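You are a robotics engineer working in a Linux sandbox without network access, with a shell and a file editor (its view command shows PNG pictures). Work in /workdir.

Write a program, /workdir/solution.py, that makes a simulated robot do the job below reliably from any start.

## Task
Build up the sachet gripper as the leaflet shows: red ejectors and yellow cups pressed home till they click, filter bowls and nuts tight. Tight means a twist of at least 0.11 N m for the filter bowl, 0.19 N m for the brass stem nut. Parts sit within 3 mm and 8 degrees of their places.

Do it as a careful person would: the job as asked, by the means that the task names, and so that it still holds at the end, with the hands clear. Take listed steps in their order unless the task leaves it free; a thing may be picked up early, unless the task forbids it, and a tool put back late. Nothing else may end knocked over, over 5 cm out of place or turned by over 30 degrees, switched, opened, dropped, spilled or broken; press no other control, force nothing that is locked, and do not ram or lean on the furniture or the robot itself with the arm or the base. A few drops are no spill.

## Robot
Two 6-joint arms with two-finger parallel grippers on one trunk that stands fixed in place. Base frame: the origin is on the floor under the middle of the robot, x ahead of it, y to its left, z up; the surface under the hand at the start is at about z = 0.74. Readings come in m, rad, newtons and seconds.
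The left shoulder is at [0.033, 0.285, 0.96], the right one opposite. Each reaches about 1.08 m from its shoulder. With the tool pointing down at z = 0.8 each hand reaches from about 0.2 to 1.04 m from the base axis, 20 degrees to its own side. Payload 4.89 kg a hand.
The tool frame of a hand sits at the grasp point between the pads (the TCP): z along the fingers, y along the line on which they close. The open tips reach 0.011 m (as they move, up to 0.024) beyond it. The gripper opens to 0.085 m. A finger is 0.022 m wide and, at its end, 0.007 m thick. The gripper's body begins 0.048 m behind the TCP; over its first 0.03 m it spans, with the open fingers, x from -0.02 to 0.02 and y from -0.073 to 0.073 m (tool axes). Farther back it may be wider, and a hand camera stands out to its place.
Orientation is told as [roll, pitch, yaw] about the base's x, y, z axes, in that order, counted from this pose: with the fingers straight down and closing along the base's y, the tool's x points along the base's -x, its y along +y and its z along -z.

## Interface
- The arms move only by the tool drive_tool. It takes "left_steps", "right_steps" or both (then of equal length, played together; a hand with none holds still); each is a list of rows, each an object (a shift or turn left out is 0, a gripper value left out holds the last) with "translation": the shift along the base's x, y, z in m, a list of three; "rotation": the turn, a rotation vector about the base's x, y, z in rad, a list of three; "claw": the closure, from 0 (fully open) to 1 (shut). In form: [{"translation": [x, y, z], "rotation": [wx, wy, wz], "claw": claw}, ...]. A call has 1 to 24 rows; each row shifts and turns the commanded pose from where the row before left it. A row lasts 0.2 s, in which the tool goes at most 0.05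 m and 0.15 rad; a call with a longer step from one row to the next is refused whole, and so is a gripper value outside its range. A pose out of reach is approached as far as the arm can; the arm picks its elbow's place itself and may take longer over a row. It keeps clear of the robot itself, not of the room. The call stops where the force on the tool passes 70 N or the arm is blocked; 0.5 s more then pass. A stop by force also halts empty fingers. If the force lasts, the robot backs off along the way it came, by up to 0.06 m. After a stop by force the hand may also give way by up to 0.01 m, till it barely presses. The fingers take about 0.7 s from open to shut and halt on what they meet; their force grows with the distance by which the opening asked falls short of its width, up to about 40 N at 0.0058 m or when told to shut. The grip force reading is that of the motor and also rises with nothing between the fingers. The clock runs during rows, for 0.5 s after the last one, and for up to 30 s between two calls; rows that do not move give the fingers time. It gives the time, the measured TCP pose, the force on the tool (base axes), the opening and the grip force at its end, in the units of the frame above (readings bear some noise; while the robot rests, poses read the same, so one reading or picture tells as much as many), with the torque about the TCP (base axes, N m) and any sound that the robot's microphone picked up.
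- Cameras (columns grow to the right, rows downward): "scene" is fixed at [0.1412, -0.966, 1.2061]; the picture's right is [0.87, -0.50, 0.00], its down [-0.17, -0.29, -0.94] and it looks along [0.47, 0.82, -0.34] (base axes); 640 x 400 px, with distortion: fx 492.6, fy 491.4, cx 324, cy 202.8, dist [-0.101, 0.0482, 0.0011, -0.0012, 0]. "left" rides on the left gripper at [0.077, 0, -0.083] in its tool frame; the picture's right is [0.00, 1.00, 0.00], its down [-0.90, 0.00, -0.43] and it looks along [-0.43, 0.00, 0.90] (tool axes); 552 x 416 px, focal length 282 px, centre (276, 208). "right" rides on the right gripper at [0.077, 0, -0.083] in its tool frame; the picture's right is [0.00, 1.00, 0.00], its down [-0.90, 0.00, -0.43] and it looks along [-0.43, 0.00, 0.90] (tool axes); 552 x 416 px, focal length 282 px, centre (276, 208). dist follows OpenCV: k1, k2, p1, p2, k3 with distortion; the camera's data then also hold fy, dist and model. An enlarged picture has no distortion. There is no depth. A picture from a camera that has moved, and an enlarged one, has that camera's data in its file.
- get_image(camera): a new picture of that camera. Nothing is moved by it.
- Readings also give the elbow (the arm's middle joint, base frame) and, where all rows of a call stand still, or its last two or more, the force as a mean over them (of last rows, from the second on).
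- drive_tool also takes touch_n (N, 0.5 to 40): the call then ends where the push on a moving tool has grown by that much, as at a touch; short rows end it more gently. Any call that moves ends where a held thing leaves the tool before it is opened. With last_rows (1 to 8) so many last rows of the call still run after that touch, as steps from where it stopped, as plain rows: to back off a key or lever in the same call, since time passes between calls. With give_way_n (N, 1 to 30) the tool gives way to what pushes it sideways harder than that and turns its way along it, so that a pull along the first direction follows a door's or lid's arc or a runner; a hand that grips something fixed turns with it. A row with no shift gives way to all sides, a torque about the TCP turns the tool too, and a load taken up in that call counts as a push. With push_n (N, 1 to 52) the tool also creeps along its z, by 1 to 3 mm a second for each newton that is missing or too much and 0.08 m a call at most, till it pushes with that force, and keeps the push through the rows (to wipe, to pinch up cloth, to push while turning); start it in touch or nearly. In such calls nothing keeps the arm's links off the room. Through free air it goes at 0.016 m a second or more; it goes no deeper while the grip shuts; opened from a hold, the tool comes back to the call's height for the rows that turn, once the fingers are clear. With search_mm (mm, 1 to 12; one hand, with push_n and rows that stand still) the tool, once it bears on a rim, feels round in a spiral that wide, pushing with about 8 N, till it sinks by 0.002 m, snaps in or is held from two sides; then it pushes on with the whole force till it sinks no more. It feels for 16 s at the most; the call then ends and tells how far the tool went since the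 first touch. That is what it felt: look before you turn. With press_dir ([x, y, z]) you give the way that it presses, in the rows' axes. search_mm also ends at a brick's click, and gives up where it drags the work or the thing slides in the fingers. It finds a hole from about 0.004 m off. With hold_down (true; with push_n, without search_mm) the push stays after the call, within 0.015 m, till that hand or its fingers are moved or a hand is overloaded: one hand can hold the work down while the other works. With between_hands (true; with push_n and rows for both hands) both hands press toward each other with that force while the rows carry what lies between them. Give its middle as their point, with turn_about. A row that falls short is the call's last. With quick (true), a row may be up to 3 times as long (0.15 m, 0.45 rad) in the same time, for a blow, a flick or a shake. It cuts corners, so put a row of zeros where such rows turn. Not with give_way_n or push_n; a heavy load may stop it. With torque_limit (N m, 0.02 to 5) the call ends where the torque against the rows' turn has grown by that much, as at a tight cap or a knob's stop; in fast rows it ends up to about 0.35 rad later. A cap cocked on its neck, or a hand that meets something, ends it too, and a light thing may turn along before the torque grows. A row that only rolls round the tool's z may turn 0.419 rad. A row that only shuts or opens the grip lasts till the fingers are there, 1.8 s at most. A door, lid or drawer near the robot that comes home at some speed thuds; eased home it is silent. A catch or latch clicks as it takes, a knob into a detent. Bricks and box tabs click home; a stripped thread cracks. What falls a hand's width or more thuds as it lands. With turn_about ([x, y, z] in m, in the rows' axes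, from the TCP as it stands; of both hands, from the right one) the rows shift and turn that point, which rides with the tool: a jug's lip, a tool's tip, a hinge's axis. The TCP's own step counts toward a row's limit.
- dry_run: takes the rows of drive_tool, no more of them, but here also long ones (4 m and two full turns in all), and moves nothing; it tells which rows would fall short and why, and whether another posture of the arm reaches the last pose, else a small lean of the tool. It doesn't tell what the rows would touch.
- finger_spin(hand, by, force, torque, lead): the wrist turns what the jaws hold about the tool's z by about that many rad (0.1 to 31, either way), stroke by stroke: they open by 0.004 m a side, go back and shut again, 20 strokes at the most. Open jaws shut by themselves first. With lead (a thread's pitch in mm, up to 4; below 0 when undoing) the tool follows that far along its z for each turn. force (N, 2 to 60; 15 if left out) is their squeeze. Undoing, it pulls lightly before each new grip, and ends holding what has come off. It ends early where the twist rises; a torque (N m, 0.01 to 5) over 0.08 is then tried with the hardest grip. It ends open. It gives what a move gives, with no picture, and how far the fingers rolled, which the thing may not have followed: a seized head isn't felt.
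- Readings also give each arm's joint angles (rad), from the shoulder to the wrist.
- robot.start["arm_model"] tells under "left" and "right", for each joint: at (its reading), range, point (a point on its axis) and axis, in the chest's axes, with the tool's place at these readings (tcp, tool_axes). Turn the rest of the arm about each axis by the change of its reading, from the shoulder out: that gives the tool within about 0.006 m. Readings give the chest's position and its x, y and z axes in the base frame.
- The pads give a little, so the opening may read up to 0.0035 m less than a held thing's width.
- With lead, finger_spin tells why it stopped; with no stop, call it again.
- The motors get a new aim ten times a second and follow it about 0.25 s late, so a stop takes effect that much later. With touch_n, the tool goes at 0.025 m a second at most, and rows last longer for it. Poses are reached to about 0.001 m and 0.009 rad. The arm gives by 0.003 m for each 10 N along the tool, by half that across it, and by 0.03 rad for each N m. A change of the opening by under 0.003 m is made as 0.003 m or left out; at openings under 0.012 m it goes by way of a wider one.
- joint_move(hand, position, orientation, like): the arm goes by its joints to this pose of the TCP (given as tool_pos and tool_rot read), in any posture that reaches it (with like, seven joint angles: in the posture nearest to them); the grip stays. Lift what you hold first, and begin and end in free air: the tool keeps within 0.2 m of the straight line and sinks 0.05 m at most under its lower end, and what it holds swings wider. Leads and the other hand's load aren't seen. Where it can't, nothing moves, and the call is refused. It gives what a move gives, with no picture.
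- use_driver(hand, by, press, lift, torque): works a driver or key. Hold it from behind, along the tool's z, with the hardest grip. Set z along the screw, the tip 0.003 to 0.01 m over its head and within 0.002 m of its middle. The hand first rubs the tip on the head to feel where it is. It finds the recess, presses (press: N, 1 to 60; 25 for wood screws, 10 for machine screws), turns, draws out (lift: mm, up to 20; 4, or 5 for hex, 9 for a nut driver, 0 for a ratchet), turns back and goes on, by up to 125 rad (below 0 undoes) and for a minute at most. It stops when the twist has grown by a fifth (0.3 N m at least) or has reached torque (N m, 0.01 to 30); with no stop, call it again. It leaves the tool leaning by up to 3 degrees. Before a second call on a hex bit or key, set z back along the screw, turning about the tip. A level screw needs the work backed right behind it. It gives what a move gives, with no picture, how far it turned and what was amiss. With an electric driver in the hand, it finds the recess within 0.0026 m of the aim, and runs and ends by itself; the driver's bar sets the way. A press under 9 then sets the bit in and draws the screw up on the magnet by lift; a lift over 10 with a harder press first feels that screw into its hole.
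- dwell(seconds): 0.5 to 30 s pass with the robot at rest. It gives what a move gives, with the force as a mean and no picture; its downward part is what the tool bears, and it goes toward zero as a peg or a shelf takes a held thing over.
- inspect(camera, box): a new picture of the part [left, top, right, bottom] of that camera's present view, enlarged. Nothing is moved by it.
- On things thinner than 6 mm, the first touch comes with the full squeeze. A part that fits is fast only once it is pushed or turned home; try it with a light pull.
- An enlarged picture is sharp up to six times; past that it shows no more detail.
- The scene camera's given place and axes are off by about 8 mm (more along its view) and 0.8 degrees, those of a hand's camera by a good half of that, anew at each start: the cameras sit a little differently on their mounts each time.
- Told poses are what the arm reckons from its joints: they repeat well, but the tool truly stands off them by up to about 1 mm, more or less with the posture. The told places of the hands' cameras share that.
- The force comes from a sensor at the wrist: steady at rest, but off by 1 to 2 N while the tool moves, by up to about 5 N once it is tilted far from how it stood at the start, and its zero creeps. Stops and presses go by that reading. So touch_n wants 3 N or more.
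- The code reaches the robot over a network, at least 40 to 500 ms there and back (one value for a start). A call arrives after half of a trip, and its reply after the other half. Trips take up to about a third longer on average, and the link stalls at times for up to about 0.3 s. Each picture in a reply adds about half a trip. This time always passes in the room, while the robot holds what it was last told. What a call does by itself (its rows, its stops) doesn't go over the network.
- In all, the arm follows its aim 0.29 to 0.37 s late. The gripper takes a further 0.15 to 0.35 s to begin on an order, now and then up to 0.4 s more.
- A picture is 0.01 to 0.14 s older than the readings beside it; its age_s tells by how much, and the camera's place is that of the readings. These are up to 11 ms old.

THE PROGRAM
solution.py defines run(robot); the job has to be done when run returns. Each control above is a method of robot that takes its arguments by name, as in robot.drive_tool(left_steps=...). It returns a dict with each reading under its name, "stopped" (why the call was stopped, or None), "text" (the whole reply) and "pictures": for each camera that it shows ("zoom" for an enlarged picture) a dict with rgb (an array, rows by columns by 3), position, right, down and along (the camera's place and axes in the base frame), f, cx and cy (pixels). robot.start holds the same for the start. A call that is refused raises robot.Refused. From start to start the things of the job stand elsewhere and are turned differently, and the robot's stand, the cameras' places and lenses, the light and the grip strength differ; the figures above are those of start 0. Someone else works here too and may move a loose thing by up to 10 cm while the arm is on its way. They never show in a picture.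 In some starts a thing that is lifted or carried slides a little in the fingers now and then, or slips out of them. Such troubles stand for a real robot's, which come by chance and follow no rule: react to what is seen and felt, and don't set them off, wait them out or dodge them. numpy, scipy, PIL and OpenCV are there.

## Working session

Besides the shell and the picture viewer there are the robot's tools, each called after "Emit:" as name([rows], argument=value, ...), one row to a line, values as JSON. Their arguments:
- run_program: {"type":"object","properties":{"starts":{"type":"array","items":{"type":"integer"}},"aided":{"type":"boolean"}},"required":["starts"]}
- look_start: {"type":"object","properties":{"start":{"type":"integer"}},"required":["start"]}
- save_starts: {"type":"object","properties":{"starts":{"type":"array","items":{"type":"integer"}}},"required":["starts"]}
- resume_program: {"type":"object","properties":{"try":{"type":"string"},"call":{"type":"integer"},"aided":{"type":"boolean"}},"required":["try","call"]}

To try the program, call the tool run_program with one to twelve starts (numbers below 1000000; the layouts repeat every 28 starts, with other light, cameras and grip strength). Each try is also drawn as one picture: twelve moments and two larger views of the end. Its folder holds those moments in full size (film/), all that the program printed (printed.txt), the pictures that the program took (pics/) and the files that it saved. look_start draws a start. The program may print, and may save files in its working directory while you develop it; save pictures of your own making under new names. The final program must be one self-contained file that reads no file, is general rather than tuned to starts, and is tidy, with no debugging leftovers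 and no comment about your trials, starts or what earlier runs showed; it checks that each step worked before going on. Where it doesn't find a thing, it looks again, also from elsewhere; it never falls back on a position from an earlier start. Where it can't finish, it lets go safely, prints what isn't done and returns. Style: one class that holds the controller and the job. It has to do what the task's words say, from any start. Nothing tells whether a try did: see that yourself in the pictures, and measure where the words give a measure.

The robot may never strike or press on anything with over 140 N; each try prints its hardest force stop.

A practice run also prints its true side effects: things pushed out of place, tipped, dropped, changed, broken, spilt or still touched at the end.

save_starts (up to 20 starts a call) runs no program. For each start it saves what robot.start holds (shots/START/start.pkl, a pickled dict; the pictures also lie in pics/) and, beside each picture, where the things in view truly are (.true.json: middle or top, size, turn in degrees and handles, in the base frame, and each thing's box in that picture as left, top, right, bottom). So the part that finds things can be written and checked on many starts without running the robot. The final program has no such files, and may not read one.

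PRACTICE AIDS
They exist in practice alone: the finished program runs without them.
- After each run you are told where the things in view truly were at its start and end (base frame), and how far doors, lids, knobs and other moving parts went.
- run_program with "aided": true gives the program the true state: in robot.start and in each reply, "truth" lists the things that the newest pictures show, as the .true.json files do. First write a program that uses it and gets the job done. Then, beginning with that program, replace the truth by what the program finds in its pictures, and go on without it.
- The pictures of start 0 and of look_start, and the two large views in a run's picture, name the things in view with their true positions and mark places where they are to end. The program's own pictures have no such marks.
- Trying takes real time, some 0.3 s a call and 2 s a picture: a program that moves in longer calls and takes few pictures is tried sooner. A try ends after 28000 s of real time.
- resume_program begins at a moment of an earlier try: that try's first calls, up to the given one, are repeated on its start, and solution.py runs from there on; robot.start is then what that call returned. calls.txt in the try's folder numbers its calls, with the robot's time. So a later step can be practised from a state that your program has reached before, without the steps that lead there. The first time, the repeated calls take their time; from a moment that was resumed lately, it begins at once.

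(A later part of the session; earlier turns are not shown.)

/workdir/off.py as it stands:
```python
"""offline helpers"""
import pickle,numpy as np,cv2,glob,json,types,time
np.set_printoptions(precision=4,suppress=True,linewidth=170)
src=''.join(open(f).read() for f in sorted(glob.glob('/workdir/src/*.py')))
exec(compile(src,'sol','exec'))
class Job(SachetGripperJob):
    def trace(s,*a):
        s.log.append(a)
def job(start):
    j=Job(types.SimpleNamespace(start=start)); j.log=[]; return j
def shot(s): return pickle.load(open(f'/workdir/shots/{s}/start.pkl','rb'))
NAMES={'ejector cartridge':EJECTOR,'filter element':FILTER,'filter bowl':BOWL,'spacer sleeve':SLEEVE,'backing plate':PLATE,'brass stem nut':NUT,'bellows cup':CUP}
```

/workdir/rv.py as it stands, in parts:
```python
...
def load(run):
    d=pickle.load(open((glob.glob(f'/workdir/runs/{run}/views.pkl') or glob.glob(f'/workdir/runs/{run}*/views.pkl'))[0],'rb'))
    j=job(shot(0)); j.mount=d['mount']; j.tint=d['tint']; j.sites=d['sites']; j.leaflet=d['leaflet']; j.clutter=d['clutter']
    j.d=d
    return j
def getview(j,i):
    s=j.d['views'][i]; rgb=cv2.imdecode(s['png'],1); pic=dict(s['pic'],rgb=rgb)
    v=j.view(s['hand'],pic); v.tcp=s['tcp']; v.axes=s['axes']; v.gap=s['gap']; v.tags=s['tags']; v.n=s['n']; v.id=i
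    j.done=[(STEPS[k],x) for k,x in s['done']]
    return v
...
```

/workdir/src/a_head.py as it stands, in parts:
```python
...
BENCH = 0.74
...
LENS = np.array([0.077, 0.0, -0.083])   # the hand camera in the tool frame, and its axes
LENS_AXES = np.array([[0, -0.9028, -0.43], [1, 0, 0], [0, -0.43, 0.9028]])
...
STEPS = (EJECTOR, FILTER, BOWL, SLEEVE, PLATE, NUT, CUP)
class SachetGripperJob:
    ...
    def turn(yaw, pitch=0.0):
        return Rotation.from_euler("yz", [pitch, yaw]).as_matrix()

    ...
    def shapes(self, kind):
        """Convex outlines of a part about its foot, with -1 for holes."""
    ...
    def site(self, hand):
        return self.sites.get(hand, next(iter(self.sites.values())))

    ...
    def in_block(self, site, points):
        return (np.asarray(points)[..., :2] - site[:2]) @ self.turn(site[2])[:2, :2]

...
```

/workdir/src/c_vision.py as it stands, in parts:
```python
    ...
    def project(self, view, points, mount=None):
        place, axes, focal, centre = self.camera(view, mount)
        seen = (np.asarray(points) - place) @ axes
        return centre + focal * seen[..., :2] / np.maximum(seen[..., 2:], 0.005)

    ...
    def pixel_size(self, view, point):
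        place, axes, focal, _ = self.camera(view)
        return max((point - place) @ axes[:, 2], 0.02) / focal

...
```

Emit:
run_program(starts=[56,57,58,59,60,62,63,65], aided=true)

```text
start 56: the program ran to its end; ended at 313 s after 225 calls; force stops 0; side effects: none; picture: runs/013_start56/film.png
truly, at the start (base frame, m): filter element middle [0.716, 0.156, 0.758], turned -35.0 degrees; spacer sleeve middle [0.477, 0.112, 0.751], turned -51.0 degrees; filter element middle [0.723, 0.043, 0.758], turned 69.0 degrees; spacer sleeve middle [0.529, 0.108, 0.751], turned -44.0 degrees; filter element middle [0.746, 0.083, 0.758], turned 13.0 degrees; spacer sleeve middle [0.812, -0.148, 0.751], turned -143.0 degrees; backing plate middle [0.58, -0.355, 0.756], turned -100.0 degrees; ejector cartridge middle [0.691, 0.222, 0.758], turned 68.0 degrees; filter bowl middle [0.765, -0.031, 0.765], turned -16.0 degrees; brass stem nut middle [0.728, -0.272, 0.747], turned 123.0 degrees; bellows cup middle [0.685, -0.551, 0.755], turned 22.0 degrees; ejector cartridge middle [0.529, -0.208, 0.758], turned -106.0 degrees; filter bowl middle [0.465, -0.112, 0.765], turned 67.0 degrees; brass stem nut middle [0.475, -0.202, 0.747], turned 19.0 degrees; bellows cup middle [0.846, -0.501, 0.755], turned 0.0 degrees; ejector cartridge middle [0.574, 0.056, 0.758], turned -159.0 degrees
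truly, at the end (base frame, m): filter element middle [0.716, 0.156, 0.758], turned -35.0 degrees; spacer sleeve middle [0.477, 0.112, 0.751], turned -51.0 degrees; filter element middle [0.723, 0.043, 0.758], turned 69.0 degrees; spacer sleeve middle [0.529, 0.108, 0.751], turned -44.0 degrees; filter element middle [0.695, 0.018, 0.746], turned 105.0 degrees; spacer sleeve middle [0.805, -0.068, 0.751], turned 35.0 degrees; backing plate middle [0.584, -0.164, 0.859], turned -101.0 degrees; ejector cartridge middle [0.691, 0.222, 0.758], turned 68.0 degrees; filter bowl middle [0.765, -0.031, 0.765], turned -16.0 degrees; brass stem nut middle [0.728, -0.272, 0.747], turned 123.0 degrees; bellows cup middle [0.597, -0.193, 0.81], turned 25.0 degrees; ejector cartridge middle [0.529, -0.208, 0.758], turned -106.0 degrees; filter bowl middle [0.509, -0.079, 0.755], turned 174.0 degrees; brass stem nut middle [0.477, -0.134, 0.747], turned 152.0 degrees; bellows cup middle [0.846, -0.501, 0.755], turned 0.0 degrees; ejector cartridge middle [0.571, 0.05, 0.748], turned -150.0 degrees
done 0

start 57: the program ran to its end; ended at 342 s after 208 calls; force stops 0; side effects: none; picture: runs/013_start57/film.png
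truly, at the start (base frame, m): filter element middle [0.695, 0.239, 0.758], turned 68.0 degrees; spacer sleeve middle [0.292, 0.045, 0.751], turned -30.0 degrees; filter element middle [0.723, -0.069, 0.758], turned -7.0 degrees; spacer sleeve middle [0.422, -0.075, 0.751], turned -166.0 degrees; filter element middle [0.66, 0.314, 0.758], turned 133.0 degrees; spacer sleeve middle [0.549, 0.071, 0.751], turned 14.0 degrees; backing plate middle [0.436, -0.292, 0.756], turned -72.0 degrees; ejector cartridge middle [0.654, 0.101, 0.758], turned -64.0 degrees; filter bowl middle [0.444, 0.083, 0.765], turned -124.0 degrees; brass stem nut middle [0.692, -0.143, 0.747], turned -115.0 degrees; bellows cup middle [0.536, -0.467, 0.755], turned -105.0 degrees; ejector cartridge middle [0.279, 0.188, 0.758], turned 67.0 degrees; filter bowl middle [0.629, 0.153, 0.765], turned 17.0 degrees; brass stem nut middle [0.6, -0.254, 0.747], turned -75.0 degrees; bellows cup middle [0.635, 0.01, 0.755], turned 6.0 degrees; ejector cartridge middle [0.666, -0.097, 0.758], turned -164.0 degrees
truly, at the end (base frame, m): filter element middle [0.57, 0.035, 0.813], turned 83.0 degrees; spacer sleeve middle [0.292, 0.045, 0.751], turned -30.0 degrees; filter element middle [0.723, -0.069, 0.758], turned -7.0 degrees; spacer sleeve middle [0.422, -0.075, 0.751], turned -166.0 degrees; filter element middle [0.66, 0.314, 0.758], turned 133.0 degrees; spacer sleeve middle [0.375, 0.081, 0.75], turned 78.0 degrees; backing plate middle [0.487, -0.226, 0.744], turned -57.0 degrees; ejector cartridge middle [0.654, 0.101, 0.758], turned -64.0 degrees; filter bowl middle [0.728, -0.304, 0.765], turned -174.0 degrees; brass stem nut middle [0.687, -0.139, 0.747], turned -102.0 degrees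; bellows cup middle [0.536, -0.467, 0.755], turned -105.0 degrees; ejector cartridge middle [0.279, 0.188, 0.758], turned 67.0 degrees; filter bowl middle [0.629, 0.153, 0.765], turned 17.0 degrees; brass stem nut middle [0.6, -0.254, 0.747], turned -75.0 degrees; bellows cup middle [0.635, 0.01, 0.755], turned 6.0 degrees; ejector cartridge middle [0.588, -0.018, 0.751], turned -23.0 degrees
done 0

start 58: the program ran to its end; ended at 370 s after 224 calls; force stops 0; side effects: none; picture: runs/013_start58/film.png
truly, at the start (base frame, m): filter element middle [0.746, 0.298, 0.758], turned -102.0 degrees; spacer sleeve middle [0.747, 0.186, 0.751], turned -94.0 degrees; filter element middle [0.514, 0.245, 0.758], turned 146.0 degrees; spacer sleeve middle [0.481, 0.031, 0.751], turned -91.0 degrees; filter element middle [0.748, 0.337, 0.758], turned 55.0 degrees; spacer sleeve middle [0.492, -0.181, 0.751], turned -68.0 degrees; backing plate middle [0.626, -0.272, 0.756], turned -73.0 degrees; ejector cartridge middle [0.381, 0.202, 0.758], turned 111.0 degrees; filter bowl middle [0.721, 0.071, 0.765], turned -3.0 degrees; brass stem nut middle [0.774, -0.093, 0.747], turned -17.0 degrees; bellows cup middle [0.783, -0.217, 0.755], turned 91.0 degrees; ejector cartridge middle [0.63, 0.405, 0.758], turned -59.0 degrees; filter bowl middle [0.806, 0.081, 0.765], turned 21.0 degrees; brass stem nut middle [0.715, -0.25, 0.747], turned -109.0 degrees; bellows cup middle [0.393, -0.162, 0.755], turned -170.0 degrees; ejector cartridge middle [0.444, -0.04, 0.758], turned 7.0 degrees
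truly, at the end (base frame, m): filter element middle [0.727, 0.231, 0.746], turned 163.0 degrees; spacer sleeve middle [0.747, 0.186, 0.751], turned -94.0 degrees; filter element middle [0.514, 0.245, 0.758], turned 146.0 degrees; spacer sleeve middle [0.561, -0.055, 0.751], turned 11.0 degrees; filter element middle [0.748, 0.337, 0.758], turned 55.0 degrees; spacer sleeve middle [0.489, -0.187, 0.751], turned -68.0 degrees; backing plate middle [0.614, -0.272, 0.756], turned -49.0 degrees; ejector cartridge middle [0.381, 0.202, 0.758], turned 111.0 degrees; filter bowl middle [0.721, 0.071, 0.765], turned -3.0 degrees; brass stem nut middle [0.644, -0.064, 0.802], turned -6.0 degrees; bellows cup middle [0.783, -0.217, 0.755], turned 91.0 degrees; ejector cartridge middle [0.63, 0.405, 0.758], turned -59.0 degrees; filter bowl middle [0.613, 0.049, 0.809], turned 122.0 degrees; brass stem nut middle [0.715, -0.25, 0.747], turned -109.0 degrees; bellows cup middle [0.54, -0.08, 0.754], turned -69.0 degrees; ejector cartridge middle [0.484, -0.168, 0.748], turned 64.0 degrees
done 0

start 59: the program ran to its end; ended at 312 s after 208 calls; force stops 0; side effects: none; picture: runs/013_start59/film.png
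truly, at the start (base frame, m): filter element middle [0.628, 0.32, 0.758], turned -40.0 degrees; spacer sleeve middle [0.719, 0.131, 0.751], turned -178.0 degrees; filter element middle [0.338, 0.296, 0.758], turned 0.0 degrees; spacer sleeve middle [0.439, -0.06, 0.751], turned 58.0 degrees; filter element middle [0.718, -0.075, 0.758], turned 61.0 degrees; spacer sleeve middle [0.359, -0.086, 0.751], turned -33.0 degrees; backing plate middle [0.465, -0.329, 0.756], turned -91.0 degrees; ejector cartridge middle [0.683, 0.125, 0.758], turned 18.0 degrees; filter bowl middle [0.303, 0.07, 0.765], turned -137.0 degrees; brass stem nut middle [0.247, -0.145, 0.747], turned -142.0 degrees; bellows cup middle [0.407, -0.144, 0.755], turned 40.0 degrees; ejector cartridge middle [0.607, 0.029, 0.758], turned -142.0 degrees; filter bowl middle [0.636, -0.057, 0.765], turned -86.0 degrees; brass stem nut middle [0.702, -0.385, 0.747], turned -96.0 degrees; bellows cup middle [0.573, -0.352, 0.755], turned 28.0 degrees; ejector cartridge middle [0.341, 0.005, 0.758], turned 6.0 degrees
truly, at the end (base frame, m): filter element middle [0.628, 0.32, 0.758], turned -40.0 degrees; spacer sleeve middle [0.719, 0.131, 0.751], turned -178.0 degrees; filter element middle [0.452, 0.152, 0.746], turned 81.0 degrees; spacer sleeve middle [0.439, -0.06, 0.751], turned 58.0 degrees; filter element middle [0.718, -0.075, 0.758], turned 61.0 degrees; spacer sleeve middle [0.283, -0.08, 0.751], turned 10.0 degrees; backing plate middle [0.37, -0.06, 0.744], turned -96.0 degrees; ejector cartridge middle [0.353, 0.127, 0.748], turned 91.0 degrees; filter bowl middle [0.567, -0.091, 0.81], turned -154.0 degrees; brass stem nut middle [0.445, 0.005, 0.747], turned -165.0 degrees; bellows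 cup middle [0.536, 0.084, 0.755], turned -14.0 degrees; ejector cartridge middle [0.607, 0.029, 0.758], turned -142.0 degrees; filter bowl middle [0.636, -0.057, 0.765], turned -86.0 degrees; brass stem nut middle [0.702, -0.385, 0.747], turned -96.0 degrees; bellows cup middle [0.573, -0.352, 0.755], turned 28.0 degrees; ejector cartridge middle [0.341, 0.005, 0.758], turned 6.0 degrees
done 0

start 60: the program ran to its end; ended at 322 s after 225 calls; force stops 0; side effects: none; picture: runs/013_start60/film.png
truly, at the start (base frame, m): filter element middle [0.788, -0.135, 0.758], turned -97.0 degrees; spacer sleeve middle [0.744, 0.139, 0.751], turned 1.0 degrees; filter element middle [0.46, -0.022, 0.758], turned -67.0 degrees; spacer sleeve middle [0.442, 0.203, 0.751], turned 1.0 degrees; filter element middle [0.377, -0.013, 0.758], turned -57.0 degrees; spacer sleeve middle [0.552, 0.322, 0.751], turned 89.0 degrees; backing plate middle [0.556, -0.35, 0.756], turned -90.0 degrees; ejector cartridge middle [0.525, -0.009, 0.758], turned 67.0 degrees; filter bowl middle [0.711, -0.026, 0.765], turned -60.0 degrees; brass stem nut middle [0.492, -0.354, 0.747], turned -104.0 degrees; bellows cup middle [0.452, -0.149, 0.755], turned 86.0 degrees; ejector cartridge middle [0.539, -0.13, 0.758], turned 37.0 degrees; filter bowl middle [0.479, -0.074, 0.765], turned 81.0 degrees; brass stem nut middle [0.664, -0.29, 0.747], turned -27.0 degrees; bellows cup middle [0.737, -0.361, 0.755], turned -56.0 degrees; ejector cartridge middle [0.696, 0.361, 0.758], turned -126.0 degrees
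truly, at the end (base frame, m): filter element middle [0.788, -0.135, 0.758], turned -97.0 degrees; spacer sleeve middle [0.744, 0.139, 0.751], turned 1.0 degrees; filter element middle [0.545, -0.037, 0.758], turned -68.0 degrees; spacer sleeve middle [0.442, 0.203, 0.751], turned 1.0 degrees; filter element middle [0.377, -0.013, 0.758], turned -57.0 degrees; spacer sleeve middle [0.577, 0.084, 0.751], turned 76.0 degrees; backing plate middle [0.645, -0.111, 0.805], turned -90.0 degrees; ejector cartridge middle [0.525, -0.009, 0.758], turned 67.0 degrees; brass stem nut middle [0.435, -0.034, 0.747], turned -78.0 degrees; bellows cup middle [0.487, -0.168, 0.754], turned 140.0 degrees; ejector cartridge middle [0.539, -0.13, 0.758], turned 37.0 degrees; filter bowl middle [0.479, -0.074, 0.765], turned 81.0 degrees; bellows cup middle [0.744, -0.392, 0.755], turned -66.0 degrees; ejector cartridge middle [0.685, 0.279, 0.758], turned -149.0 degrees; filter bowl middle [0.528, 0.211, 0.765], turned 173.0 degrees; brass stem nut middle [0.734, -0.111, 0.747], turned 110.0 degrees
done 0

start 62: the program ran to its end; ended at 257 s after 192 calls; force stops 0; side effects: none; picture: runs/013_start62/film.png
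truly, at the start (base frame, m): filter element middle [0.438, 0.061, 0.758], turned 116.0 degrees; spacer sleeve middle [0.508, -0.029, 0.751], turned -60.0 degrees; filter element middle [0.713, -0.153, 0.758], turned -60.0 degrees; spacer sleeve middle [0.577, -0.073, 0.751], turned -69.0 degrees; filter element middle [0.381, -0.017, 0.758], turned 140.0 degrees; spacer sleeve middle [0.751, -0.175, 0.751], turned -123.0 degrees; backing plate middle [0.484, -0.419, 0.756], turned -105.0 degrees; ejector cartridge middle [0.525, 0.159, 0.758], turned -11.0 degrees; filter bowl middle [0.47, -0.204, 0.765], turned 4.0 degrees; brass stem nut middle [0.443, -0.154, 0.747], turned -16.0 degrees; bellows cup middle [0.692, -0.2, 0.755], turned -65.0 degrees; ejector cartridge middle [0.672, -0.025, 0.758], turned 71.0 degrees; filter bowl middle [0.513, 0.226, 0.765], turned -106.0 degrees; brass stem nut middle [0.751, -0.339, 0.747], turned -7.0 degrees; bellows cup middle [0.592, -0.611, 0.755], turned 4.0 degrees; ejector cartridge middle [0.498, -0.278, 0.758], turned 68.0 degrees
truly, at the end (base frame, m): filter element middle [0.438, 0.061, 0.758], turned 116.0 degrees; spacer sleeve middle [0.508, -0.029, 0.751], turned -60.0 degrees; filter element middle [0.589, -0.125, 0.801], turned -116.0 degrees; spacer sleeve middle [0.543, -0.18, 0.806], turned -64.0 degrees; filter element middle [0.381, -0.017, 0.758], turned 140.0 degrees; spacer sleeve middle [0.751, -0.175, 0.751], turned -123.0 degrees; backing plate middle [0.448, -0.383, 0.751], turned -107.0 degrees; ejector cartridge middle [0.525, 0.159, 0.758], turned -11.0 degrees; filter bowl middle [0.431, -0.254, 0.765], turned 23.0 degrees; brass stem nut middle [0.518, -0.302, 0.747], turned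 -79.0 degrees; bellows cup middle [0.692, -0.2, 0.755], turned -65.0 degrees; ejector cartridge middle [0.672, -0.025, 0.758], turned 71.0 degrees; filter bowl middle [0.513, 0.226, 0.765], turned -106.0 degrees; ejector cartridge middle [0.59, -0.286, 0.813], turned 67.0 degrees; filter bowl middle [0.764, 0.153, 0.765], turned 56.0 degrees; brass stem nut middle [0.651, -0.342, 0.747], turned 133.0 degrees
done 0

start 63: the program ran to its end; ended at 323 s after 227 calls; force stops 0; side effects: none; picture: runs/013_start63/film.png
truly, at the start (base frame, m): filter element middle [0.625, -0.112, 0.758], turned -114.0 degrees; spacer sleeve middle [0.66, 0.142, 0.751], turned 30.0 degrees; filter element middle [0.503, -0.028, 0.758], turned -148.0 degrees; spacer sleeve middle [0.562, -0.007, 0.751], turned -48.0 degrees; filter element middle [0.694, 0.061, 0.758], turned -164.0 degrees; spacer sleeve middle [0.63, 0.002, 0.751], turned -134.0 degrees; backing plate middle [0.437, -0.411, 0.756], turned -67.0 degrees; ejector cartridge middle [0.412, -0.101, 0.758], turned -158.0 degrees; filter bowl middle [0.724, 0.106, 0.765], turned -64.0 degrees; brass stem nut middle [0.713, -0.193, 0.747], turned -35.0 degrees; bellows cup middle [0.62, -0.344, 0.755], turned -40.0 degrees; ejector cartridge middle [0.637, -0.249, 0.758], turned -173.0 degrees; filter bowl middle [0.611, -0.072, 0.765], turned -78.0 degrees; brass stem nut middle [0.5, -0.273, 0.747], turned -98.0 degrees; bellows cup middle [0.668, -0.403, 0.755], turned -173.0 degrees; ejector cartridge middle [0.706, -0.115, 0.758], turned -24.0 degrees
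truly, at the end (base frame, m): filter element middle [0.596, -0.192, 0.746], turned -90.0 degrees; spacer sleeve middle [0.66, 0.142, 0.751], turned 30.0 degrees; filter element middle [0.503, -0.028, 0.758], turned -148.0 degrees; spacer sleeve middle [0.534, -0.015, 0.75], turned 20.0 degrees; filter element middle [0.694, 0.061, 0.758], turned -164.0 degrees; spacer sleeve middle [0.63, 0.002, 0.751], turned -134.0 degrees; backing plate middle [0.421, -0.28, 0.744], turned -85.0 degrees; ejector cartridge middle [0.412, -0.101, 0.758], turned -158.0 degrees; filter bowl middle [0.724, 0.106, 0.765], turned -64.0 degrees; brass stem nut middle [0.736, -0.364, 0.747], turned -55.0 degrees; bellows cup middle [0.62, -0.344, 0.755], turned -40.0 degrees; ejector cartridge middle [0.641, -0.229, 0.748], turned -93.0 degrees; filter bowl middle [0.381, 0.139, 0.754], turned 174.0 degrees; brass stem nut middle [0.5, -0.273, 0.747], turned -98.0 degrees; bellows cup middle [0.532, -0.345, 0.755], turned 51.0 degrees; ejector cartridge middle [0.706, -0.115, 0.758], turned -24.0 degrees
done 0

start 65: the program ran to its end; ended at 353 s after 228 calls; force stops 0; side effects: none; picture: runs/013_start65/film.png
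truly, at the start (base frame, m): filter element middle [0.757, 0.071, 0.758], turned 121.0 degrees; spacer sleeve middle [0.49, -0.162, 0.751], turned 115.0 degrees; filter element middle [0.75, -0.048, 0.758], turned -169.0 degrees; spacer sleeve middle [0.383, 0.12, 0.751], turned 34.0 degrees; filter element middle [0.499, 0.2, 0.758], turned -99.0 degrees; spacer sleeve middle [0.645, 0.187, 0.751], turned -155.0 degrees; backing plate middle [0.533, -0.526, 0.756], turned -109.0 degrees; ejector cartridge middle [0.492, 0.047, 0.758], turned 51.0 degrees; filter bowl middle [0.722, -0.185, 0.765], turned -117.0 degrees; brass stem nut middle [0.443, -0.178, 0.747], turned -156.0 degrees; bellows cup middle [0.752, -0.455, 0.755], turned -117.0 degrees; ejector cartridge middle [0.733, -0.104, 0.758], turned 19.0 degrees; filter bowl middle [0.84, 0.061, 0.765], turned -166.0 degrees; brass stem nut middle [0.421, -0.441, 0.747], turned -45.0 degrees; bellows cup middle [0.436, -0.266, 0.755], turned 176.0 degrees; ejector cartridge middle [0.678, -0.093, 0.758], turned 142.0 degrees
truly, at the end (base frame, m): filter element middle [0.757, 0.071, 0.758], turned 121.0 degrees; spacer sleeve middle [0.344, -0.3, 0.75], turned -89.0 degrees; filter element middle [0.75, -0.048, 0.758], turned -169.0 degrees; spacer sleeve middle [0.383, 0.12, 0.751], turned 34.0 degrees; filter element middle [0.603, -0.232, 0.801], turned 173.0 degrees; spacer sleeve middle [0.645, 0.187, 0.751], turned -155.0 degrees; backing plate middle [0.557, -0.448, 0.744], turned -142.0 degrees; ejector cartridge middle [0.492, 0.047, 0.758], turned 51.0 degrees; filter bowl middle [0.697, -0.487, 0.754], turned 74.0 degrees; brass stem nut middle [0.443, -0.178, 0.747], turned -156.0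 degrees; bellows cup middle [0.713, -0.342, 0.754], turned -136.0 degrees; ejector cartridge middle [0.559, -0.254, 0.803], turned 128.0 degrees; filter bowl middle [0.84, 0.061, 0.765], turned -166.0 degrees; brass stem nut middle [0.501, -0.255, 0.747], turned -28.0 degrees; bellows cup middle [0.436, -0.266, 0.755], turned 176.0 degrees; ejector cartridge middle [0.678, -0.093, 0.758], turned 142.0 degrees
done 0
```

```bash
cd /workdir; for d in runs/013*; do echo $d $(tail -n 1 $d/log.txt | cut -c1-200) $(cat $d/printed.txt); done; cat > t9.py <<'EOF'
from rv import *
import os
for d in sorted(glob.glob('runs/013*')):
    if not os.path.exists(d+'/drops.pkl'): continue
    j=load(d[5:])
    print(d[5:], ' | '.join(f"{STEPS[r['kind']].name.split()[-1][:5]} {j.in_block(j.site('right'),r['truth']['centre']).round(2)} z{(r['truth']['centre'][2]-BENCH)*1e3:.0f} t{r['truth'].get('tilt')}" for r in pickle.load(open(d+'/drops.pkl','rb'))))
EOF
python3 t9.py; grep -h 'DROP.*> \[\]' runs/013*/log.txt
```

```text
runs/013_start56 [190 313s] real 271 done 0
runs/013_start57 [177 342s] real 279 done 0
runs/013_start58 [189 369s] real 291 done 0
runs/013_start59 [177 311s] real 262 done 0
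runs/013_start60 [190 322s] real 269 done 0
runs/013_start62 [165 257s] real 223 done 0
runs/013_start63 [192 323s] real 276 done 0
runs/013_start65 [193 353s] real 290 done 0
013_start56 eject [-0.06  0.2 ] z8 t90 | eleme [0.07 0.17] z6 t90 | bowl [-0.09  0.06] z15 t90 | sleev [0.18 0.08] z11 t0 | nut [-0.15  0.02] z7 t180 | cup [-0.03 -0.04] z70 t0 | plate [-0.04 -0.01] z119 t0
013_start57 eject [0.06 0.03] z11 t102 | eleme [0.04 0.09] z73 t0 | bowl [ 0.2  -0.25] z25 t180 | sleev [-0.15  0.13] z10 t90 | nut [ 0.16 -0.09] z7 t0 | plate [-0.04 -0.17] z4 t0
013_start58 eject [-0.1  -0.06] z8 t90 | eleme [0.1  0.28] z6 t90 | bowl [-0.01  0.1 ] z69 t89 | sleev [-0.07 -0.  ] z11 t0 | nut [ 0.02 -0.01] z62 t0 | cup [-0.09 -0.03] z14 t92 | plate [-0.01 -0.22] z16 t14
013_start59 eject [-0.17  0.18] z8 t90 | eleme [-0.08  0.2 ] z6 t90 | bowl [ 0.04 -0.04] z70 t90 | nut [-0.08  0.05] z7 t0 | cup [0.01 0.13] z15 t180 | plate [-0.16 -0.01] z4 t0
013_start60 eject [0.06 0.38] z18 t0 | eleme [-0.08  0.06] z18 t0 | bowl [ 0.08 -0.19] z15 t90 | sleev [-0.05  0.18] z11 t0 | nut [-0.19  0.07] z7 t0 | cup [-0.14 -0.07] z14 t90 | plate [ 0.02 -0.01] z65 t20
013_start62 eject [ 0.01 -0.09] z73 t0 | eleme [0.01 0.07] z61 t90 | sleev [-0.04  0.02] z66 t0 | nut [-0.06 -0.1 ] z7 t180 | plate [-0.13 -0.18] z11 t176
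013_start63 eject [ 0.11 -0.08] z8 t90 | eleme [ 0.07 -0.04] z6 t90 | bowl [-0.15  0.29] z14 t90 | sleev [0.01 0.13] z10 t90 | nut [ 0.21 -0.21] z7 t0 | cup [-0.03 -0.2 ] z15 t0 | plate [-0.11 -0.13] z4 t0
013_start65 eject [ 0.03 -0.07] z63 t90 | eleme [0.03 0.02] z61 t90 | bowl [ 0.12 -0.24] z14 t90 | sleev [-0.23 -0.05] z10 t90 | nut [-0.08 -0.  ] z7 t0 | cup [ 0.14 -0.09] z14 t90 | plate [-0.02 -0.2 ] z4 t0
```

```bash
cd /workdir && cat >> rv.py <<'EOF'
def drops(pat='013'):
    import os
    for d in sorted(glob.glob(f'/workdir/runs/{pat}*')):
        if os.path.exists(d+'/drops.pkl'):
            j=load(d.split('/')[-1])
            for r in pickle.load(open(d+'/drops.pkl','rb')): yield j,d[-2:],r
def crop(j,v,c,half,size=200,im=None):
    u=j.project(v,np.array(c)); s=int(2*half/j.pixel_size(v,np.array(c)))
    return cv2.resize(cv2.getRectSubPix(v.picture['rgb'] if im is None else im,(s,s),tuple(map(float,u))),(size,size),interpolation=cv2.INTER_AREA)
def tiles(T,cols,out='/workdir/pics/m.png'):
    T=list(T)
    while len(T)%cols: T.append(np.zeros_like(T[0]))
    cv2.imwrite(out,np.vstack([np.hstack(T[i:i+cols]) for i in range(0,len(T),cols)])[...,::-1])
EOF
cat > t10.py <<'EOF'
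from rv import *
rows={k:[] for k in range(7)}
for j,s,r in drops():
    v=getview(j,r['first']+3); im=crop(j,v,r['truth']['centre'],0.13 if r['kind']==4 else 0.036,210)
    cv2.putText(im,f"{s} t{r['truth']['tilt']}",(2,14),0,0.5,(255,255,0)); rows[r['kind']].append(im)
tiles([im for k in rows for im in rows[k]+[np.zeros((210,210,3),'u1')]*(8-len(rows[k]))],8)
EOF
python3 t10.py
```

```text
(no output)
```

View /workdir/pics/m.png

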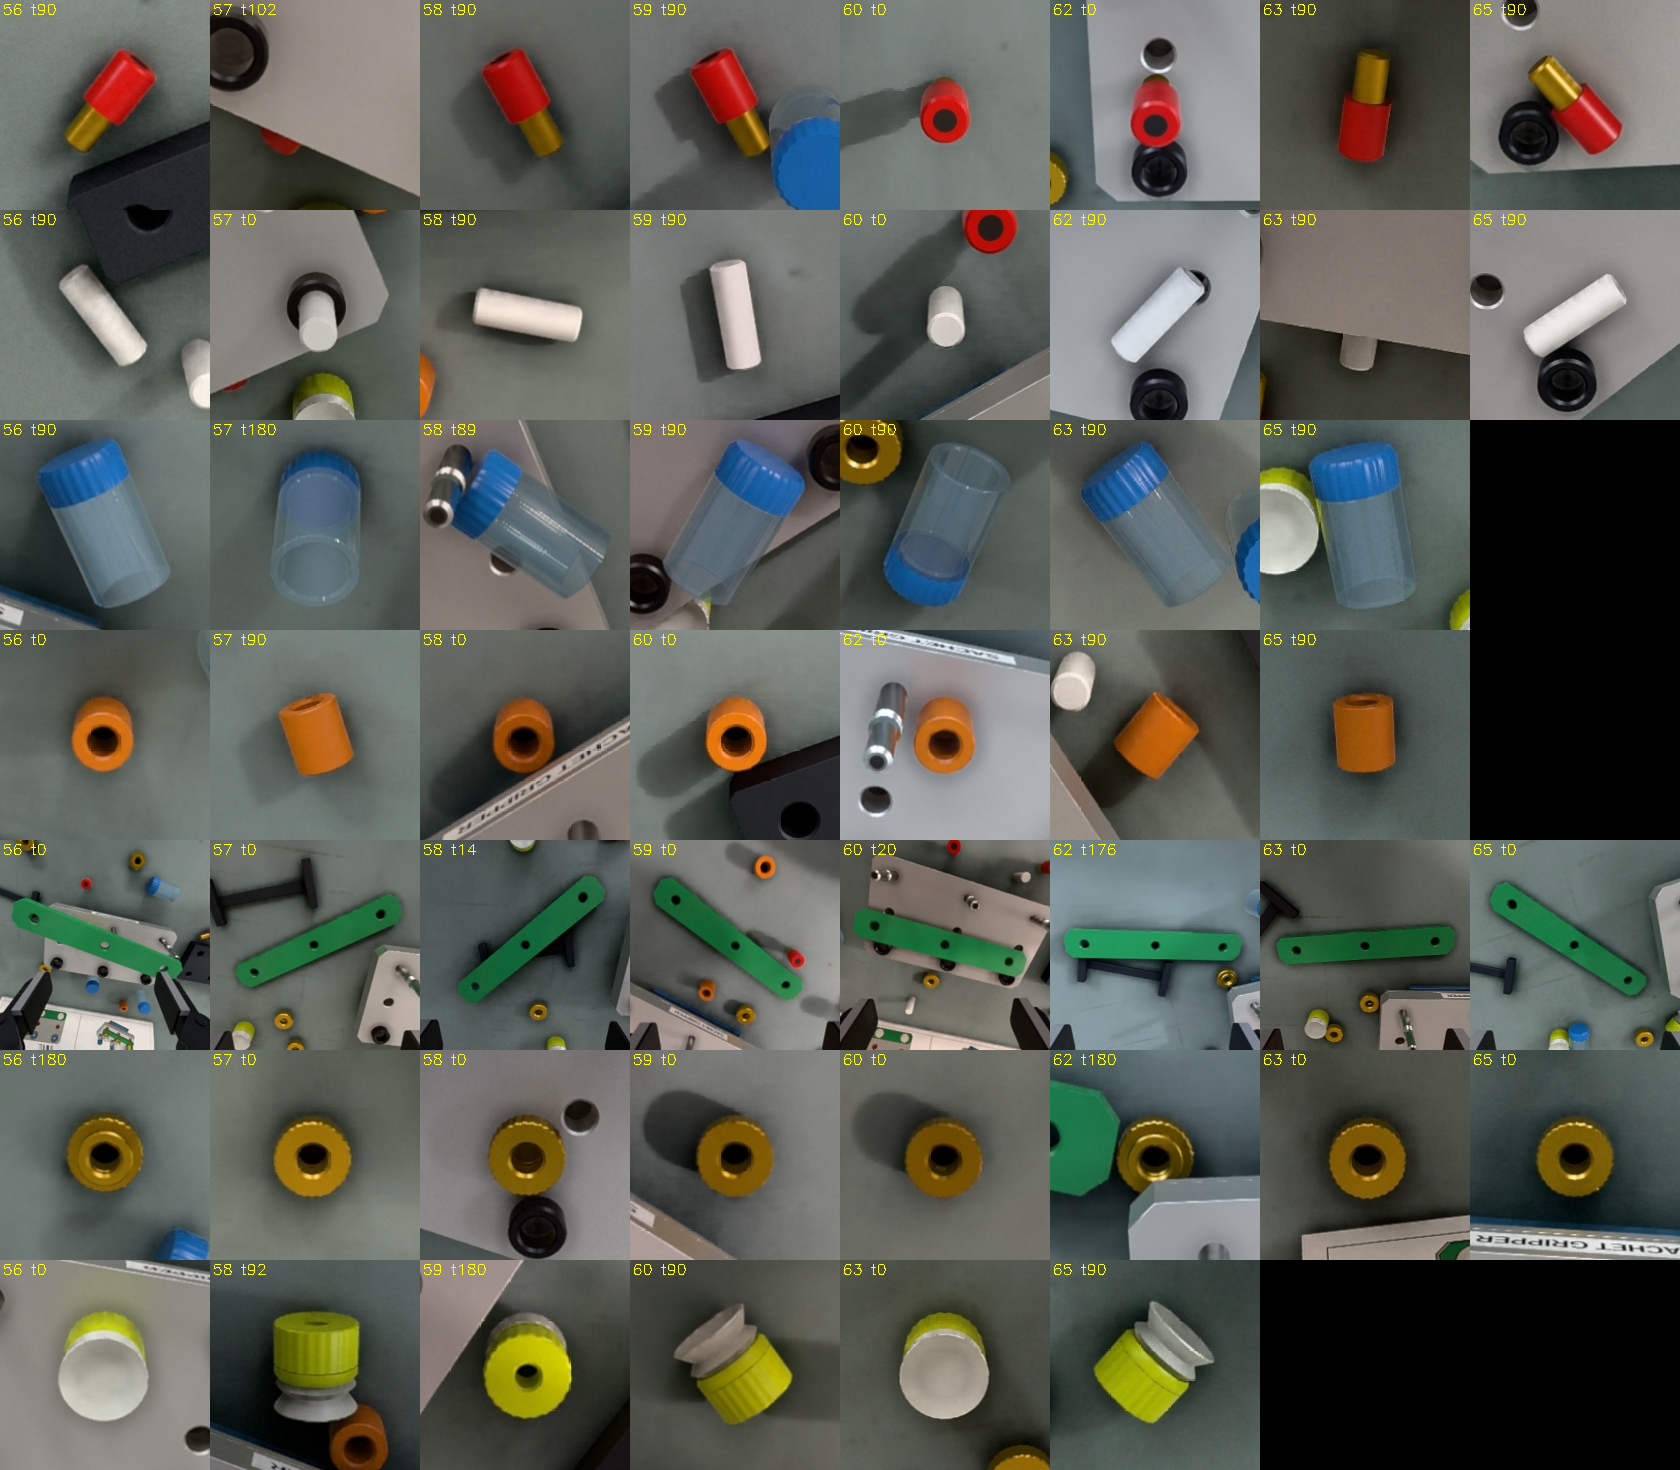

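```bash
cd /workdir && cat > t11.py <<'EOF'
from rv import *
T=[]
for j,s,r in drops():
    if (s,r['kind']) in (('58',1),('65',1),('57',3),('58',6),('56',5),('63',2),('57',0),('63',1)):
        for k in (2,3,4):
            v=getview(j,r['first']+k); im=crop(j,v,r['truth']['centre'],0.03 if r['kind']==2 else 0.022,280)
            cv2.putText(im,f"{s} t{r['truth']['tilt']}",(2,14),0,0.5,(255,255,0)); T.append(im)
tiles(T,6)
EOF
python3 t11.py
```

```text
(no output)
```

View /workdir/pics/m.png

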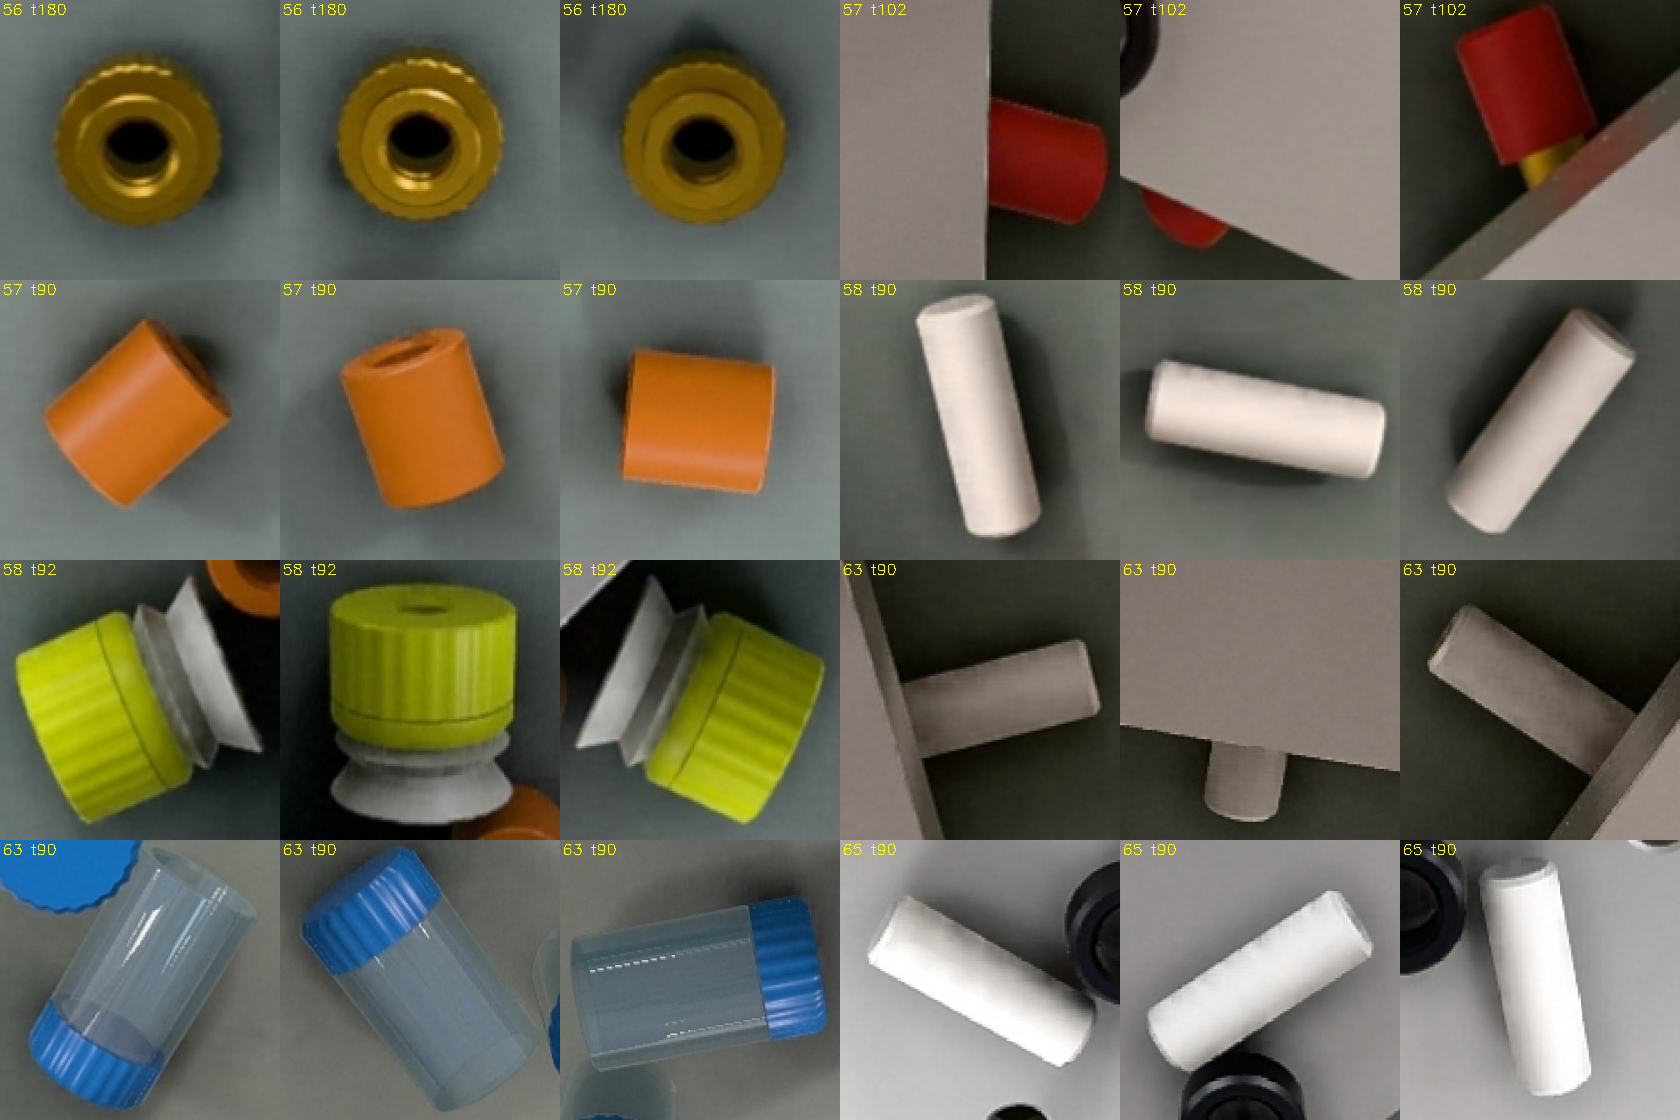

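```bash
cd /workdir && cat > t12.py <<'EOF'
from rv import *
import sys
R={k:[] for k in range(7)}
for d in sorted(glob.glob('runs/01[012]*')):
    j=load(d[5:]); V=j.d['views']; last=None
    for i,s in enumerate(V):
        for t in s['tags']:
            if t['tag']=='look': last=None
            if t['tag']=='in hand':
                k=STEPS[t['kind']]; p=t['rest'][0]; lean=j.turn(0,p[2]); mid=t['foot']+t['axes'][:,2]*k.height/2
                foot=mid+lean@(t['foot']-mid)+[p[0],p[3],p[1]]; pts=j.shapes(k)[0][0]@(lean@t['axes']).T+foot
                q=(pts-LENS)@LENS_AXES; vv=q[:,1]/q[:,2]*((mid-LENS)@LENS_AXES)[2]; e=np.array([vv.min(),vv.max()])*1e3
                if last is None: last=e
                else: R[t['kind']].append((*(e-last),d[5:],i))
for k in R:
    a=np.array([r[:2] for r in R[k]]); print(STEPS[k].name,len(a),a.mean(0),a.std(0),[(round(r[0],1),round(r[1],1),r[2][4:],r[3]) for r in R[k] if max(abs(r[0]),abs(r[1]))>0.9][:8])
EOF
python3 t12.py | sed 's/np.float64//g' | cut -c1-420; python3 - <<'EOF'
import cv2,glob,numpy as np
ims=[]
for s in (0,2,4,6):
    import pickle; st=pickle.load(open(f'/workdir/shots/{s}/start.pkl','rb')); p=st['pictures']['scene']
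    c={0:(.628,-.15),2:(.628,-.05),4:(.628,-.1),6:(.578,-.2)}[s]; d=np.array([*c,0.77])-p['position']
    u=p['cx']+p['f']*(d@p['right'])/(d@p['along']); v=p['cy']+p['f']*(d@p['down'])/(d@p['along'])
    ims.append(cv2.resize(cv2.getRectSubPix(p['rgb'],(130,80),(float(u),float(v))),None,fx=3.5,fy=3.5,interpolation=cv2.INTER_CUBIC))
cv2.imwrite('/workdir/pics/m.png',np.hstack(ims)[...,::-1])
EOF
```

```text
ejector 45 [-0.0117 -0.0652] [0.0693 0.1274] []
filter element 42 [-0.1386  0.0012] [0.4329 1.1039] [((0.0), (-1.4), 'start0', 49), ((-0.8), (-3.7), 'start1', 39), ((-2.6), (0.0), 'start11', 44), ((-0.0), (-1.1), 'start13', 42), ((-0.1), (2.1), 'start5', 39), ((-0.0), (1.0), 'start31', 44), ((-0.3), (-0.9), 'start31', 49), ((0.1), (-1.7), 'start32', 39)]
filter bowl 42 [-0.0202 -0.0994] [0.0639 0.165 ] []
spacer sleeve 41 [0.1652 0.5937] [0.1266 1.4499] [((0.2), (2.9), 'start0', 82), ((0.2), (2.8), 'start1', 69), ((0.2), (3.1), 'start11', 71), ((0.2), (2.8), 'start13', 72), ((0.3), (3.1), 'start13', 82), ((0.3), (3.1), 'start5', 69), ((0.5), (3.1), 'start28', 82), ((0.2), (2.9), 'start36', 74)]
backing plate 13 [-0.5807 -2.8971] [1.2655 1.618 ] [((-0.3), (-3.6), 'start0', 87), ((1.8), (-0.6), 'start11', 89), ((-0.3), (-4.4), 'start13', 87), ((-1.4), (-4.3), 'start28', 87), ((-0.3), (-4.2), 'start31', 87), ((-2.8), (-4.3), 'start32', 84), ((-1.5), (-1.3), 'start34', 90), ((-1.3), (-3.5), 'start36', 84)]
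stem nut 38 [ 0.1031 -0.0354] [0.1174 0.0625] []
cup 33 [ 0.1604 -0.0098] [0.0767 0.4395] [((-0.0), (-2.4), 'start13', 115)]
```

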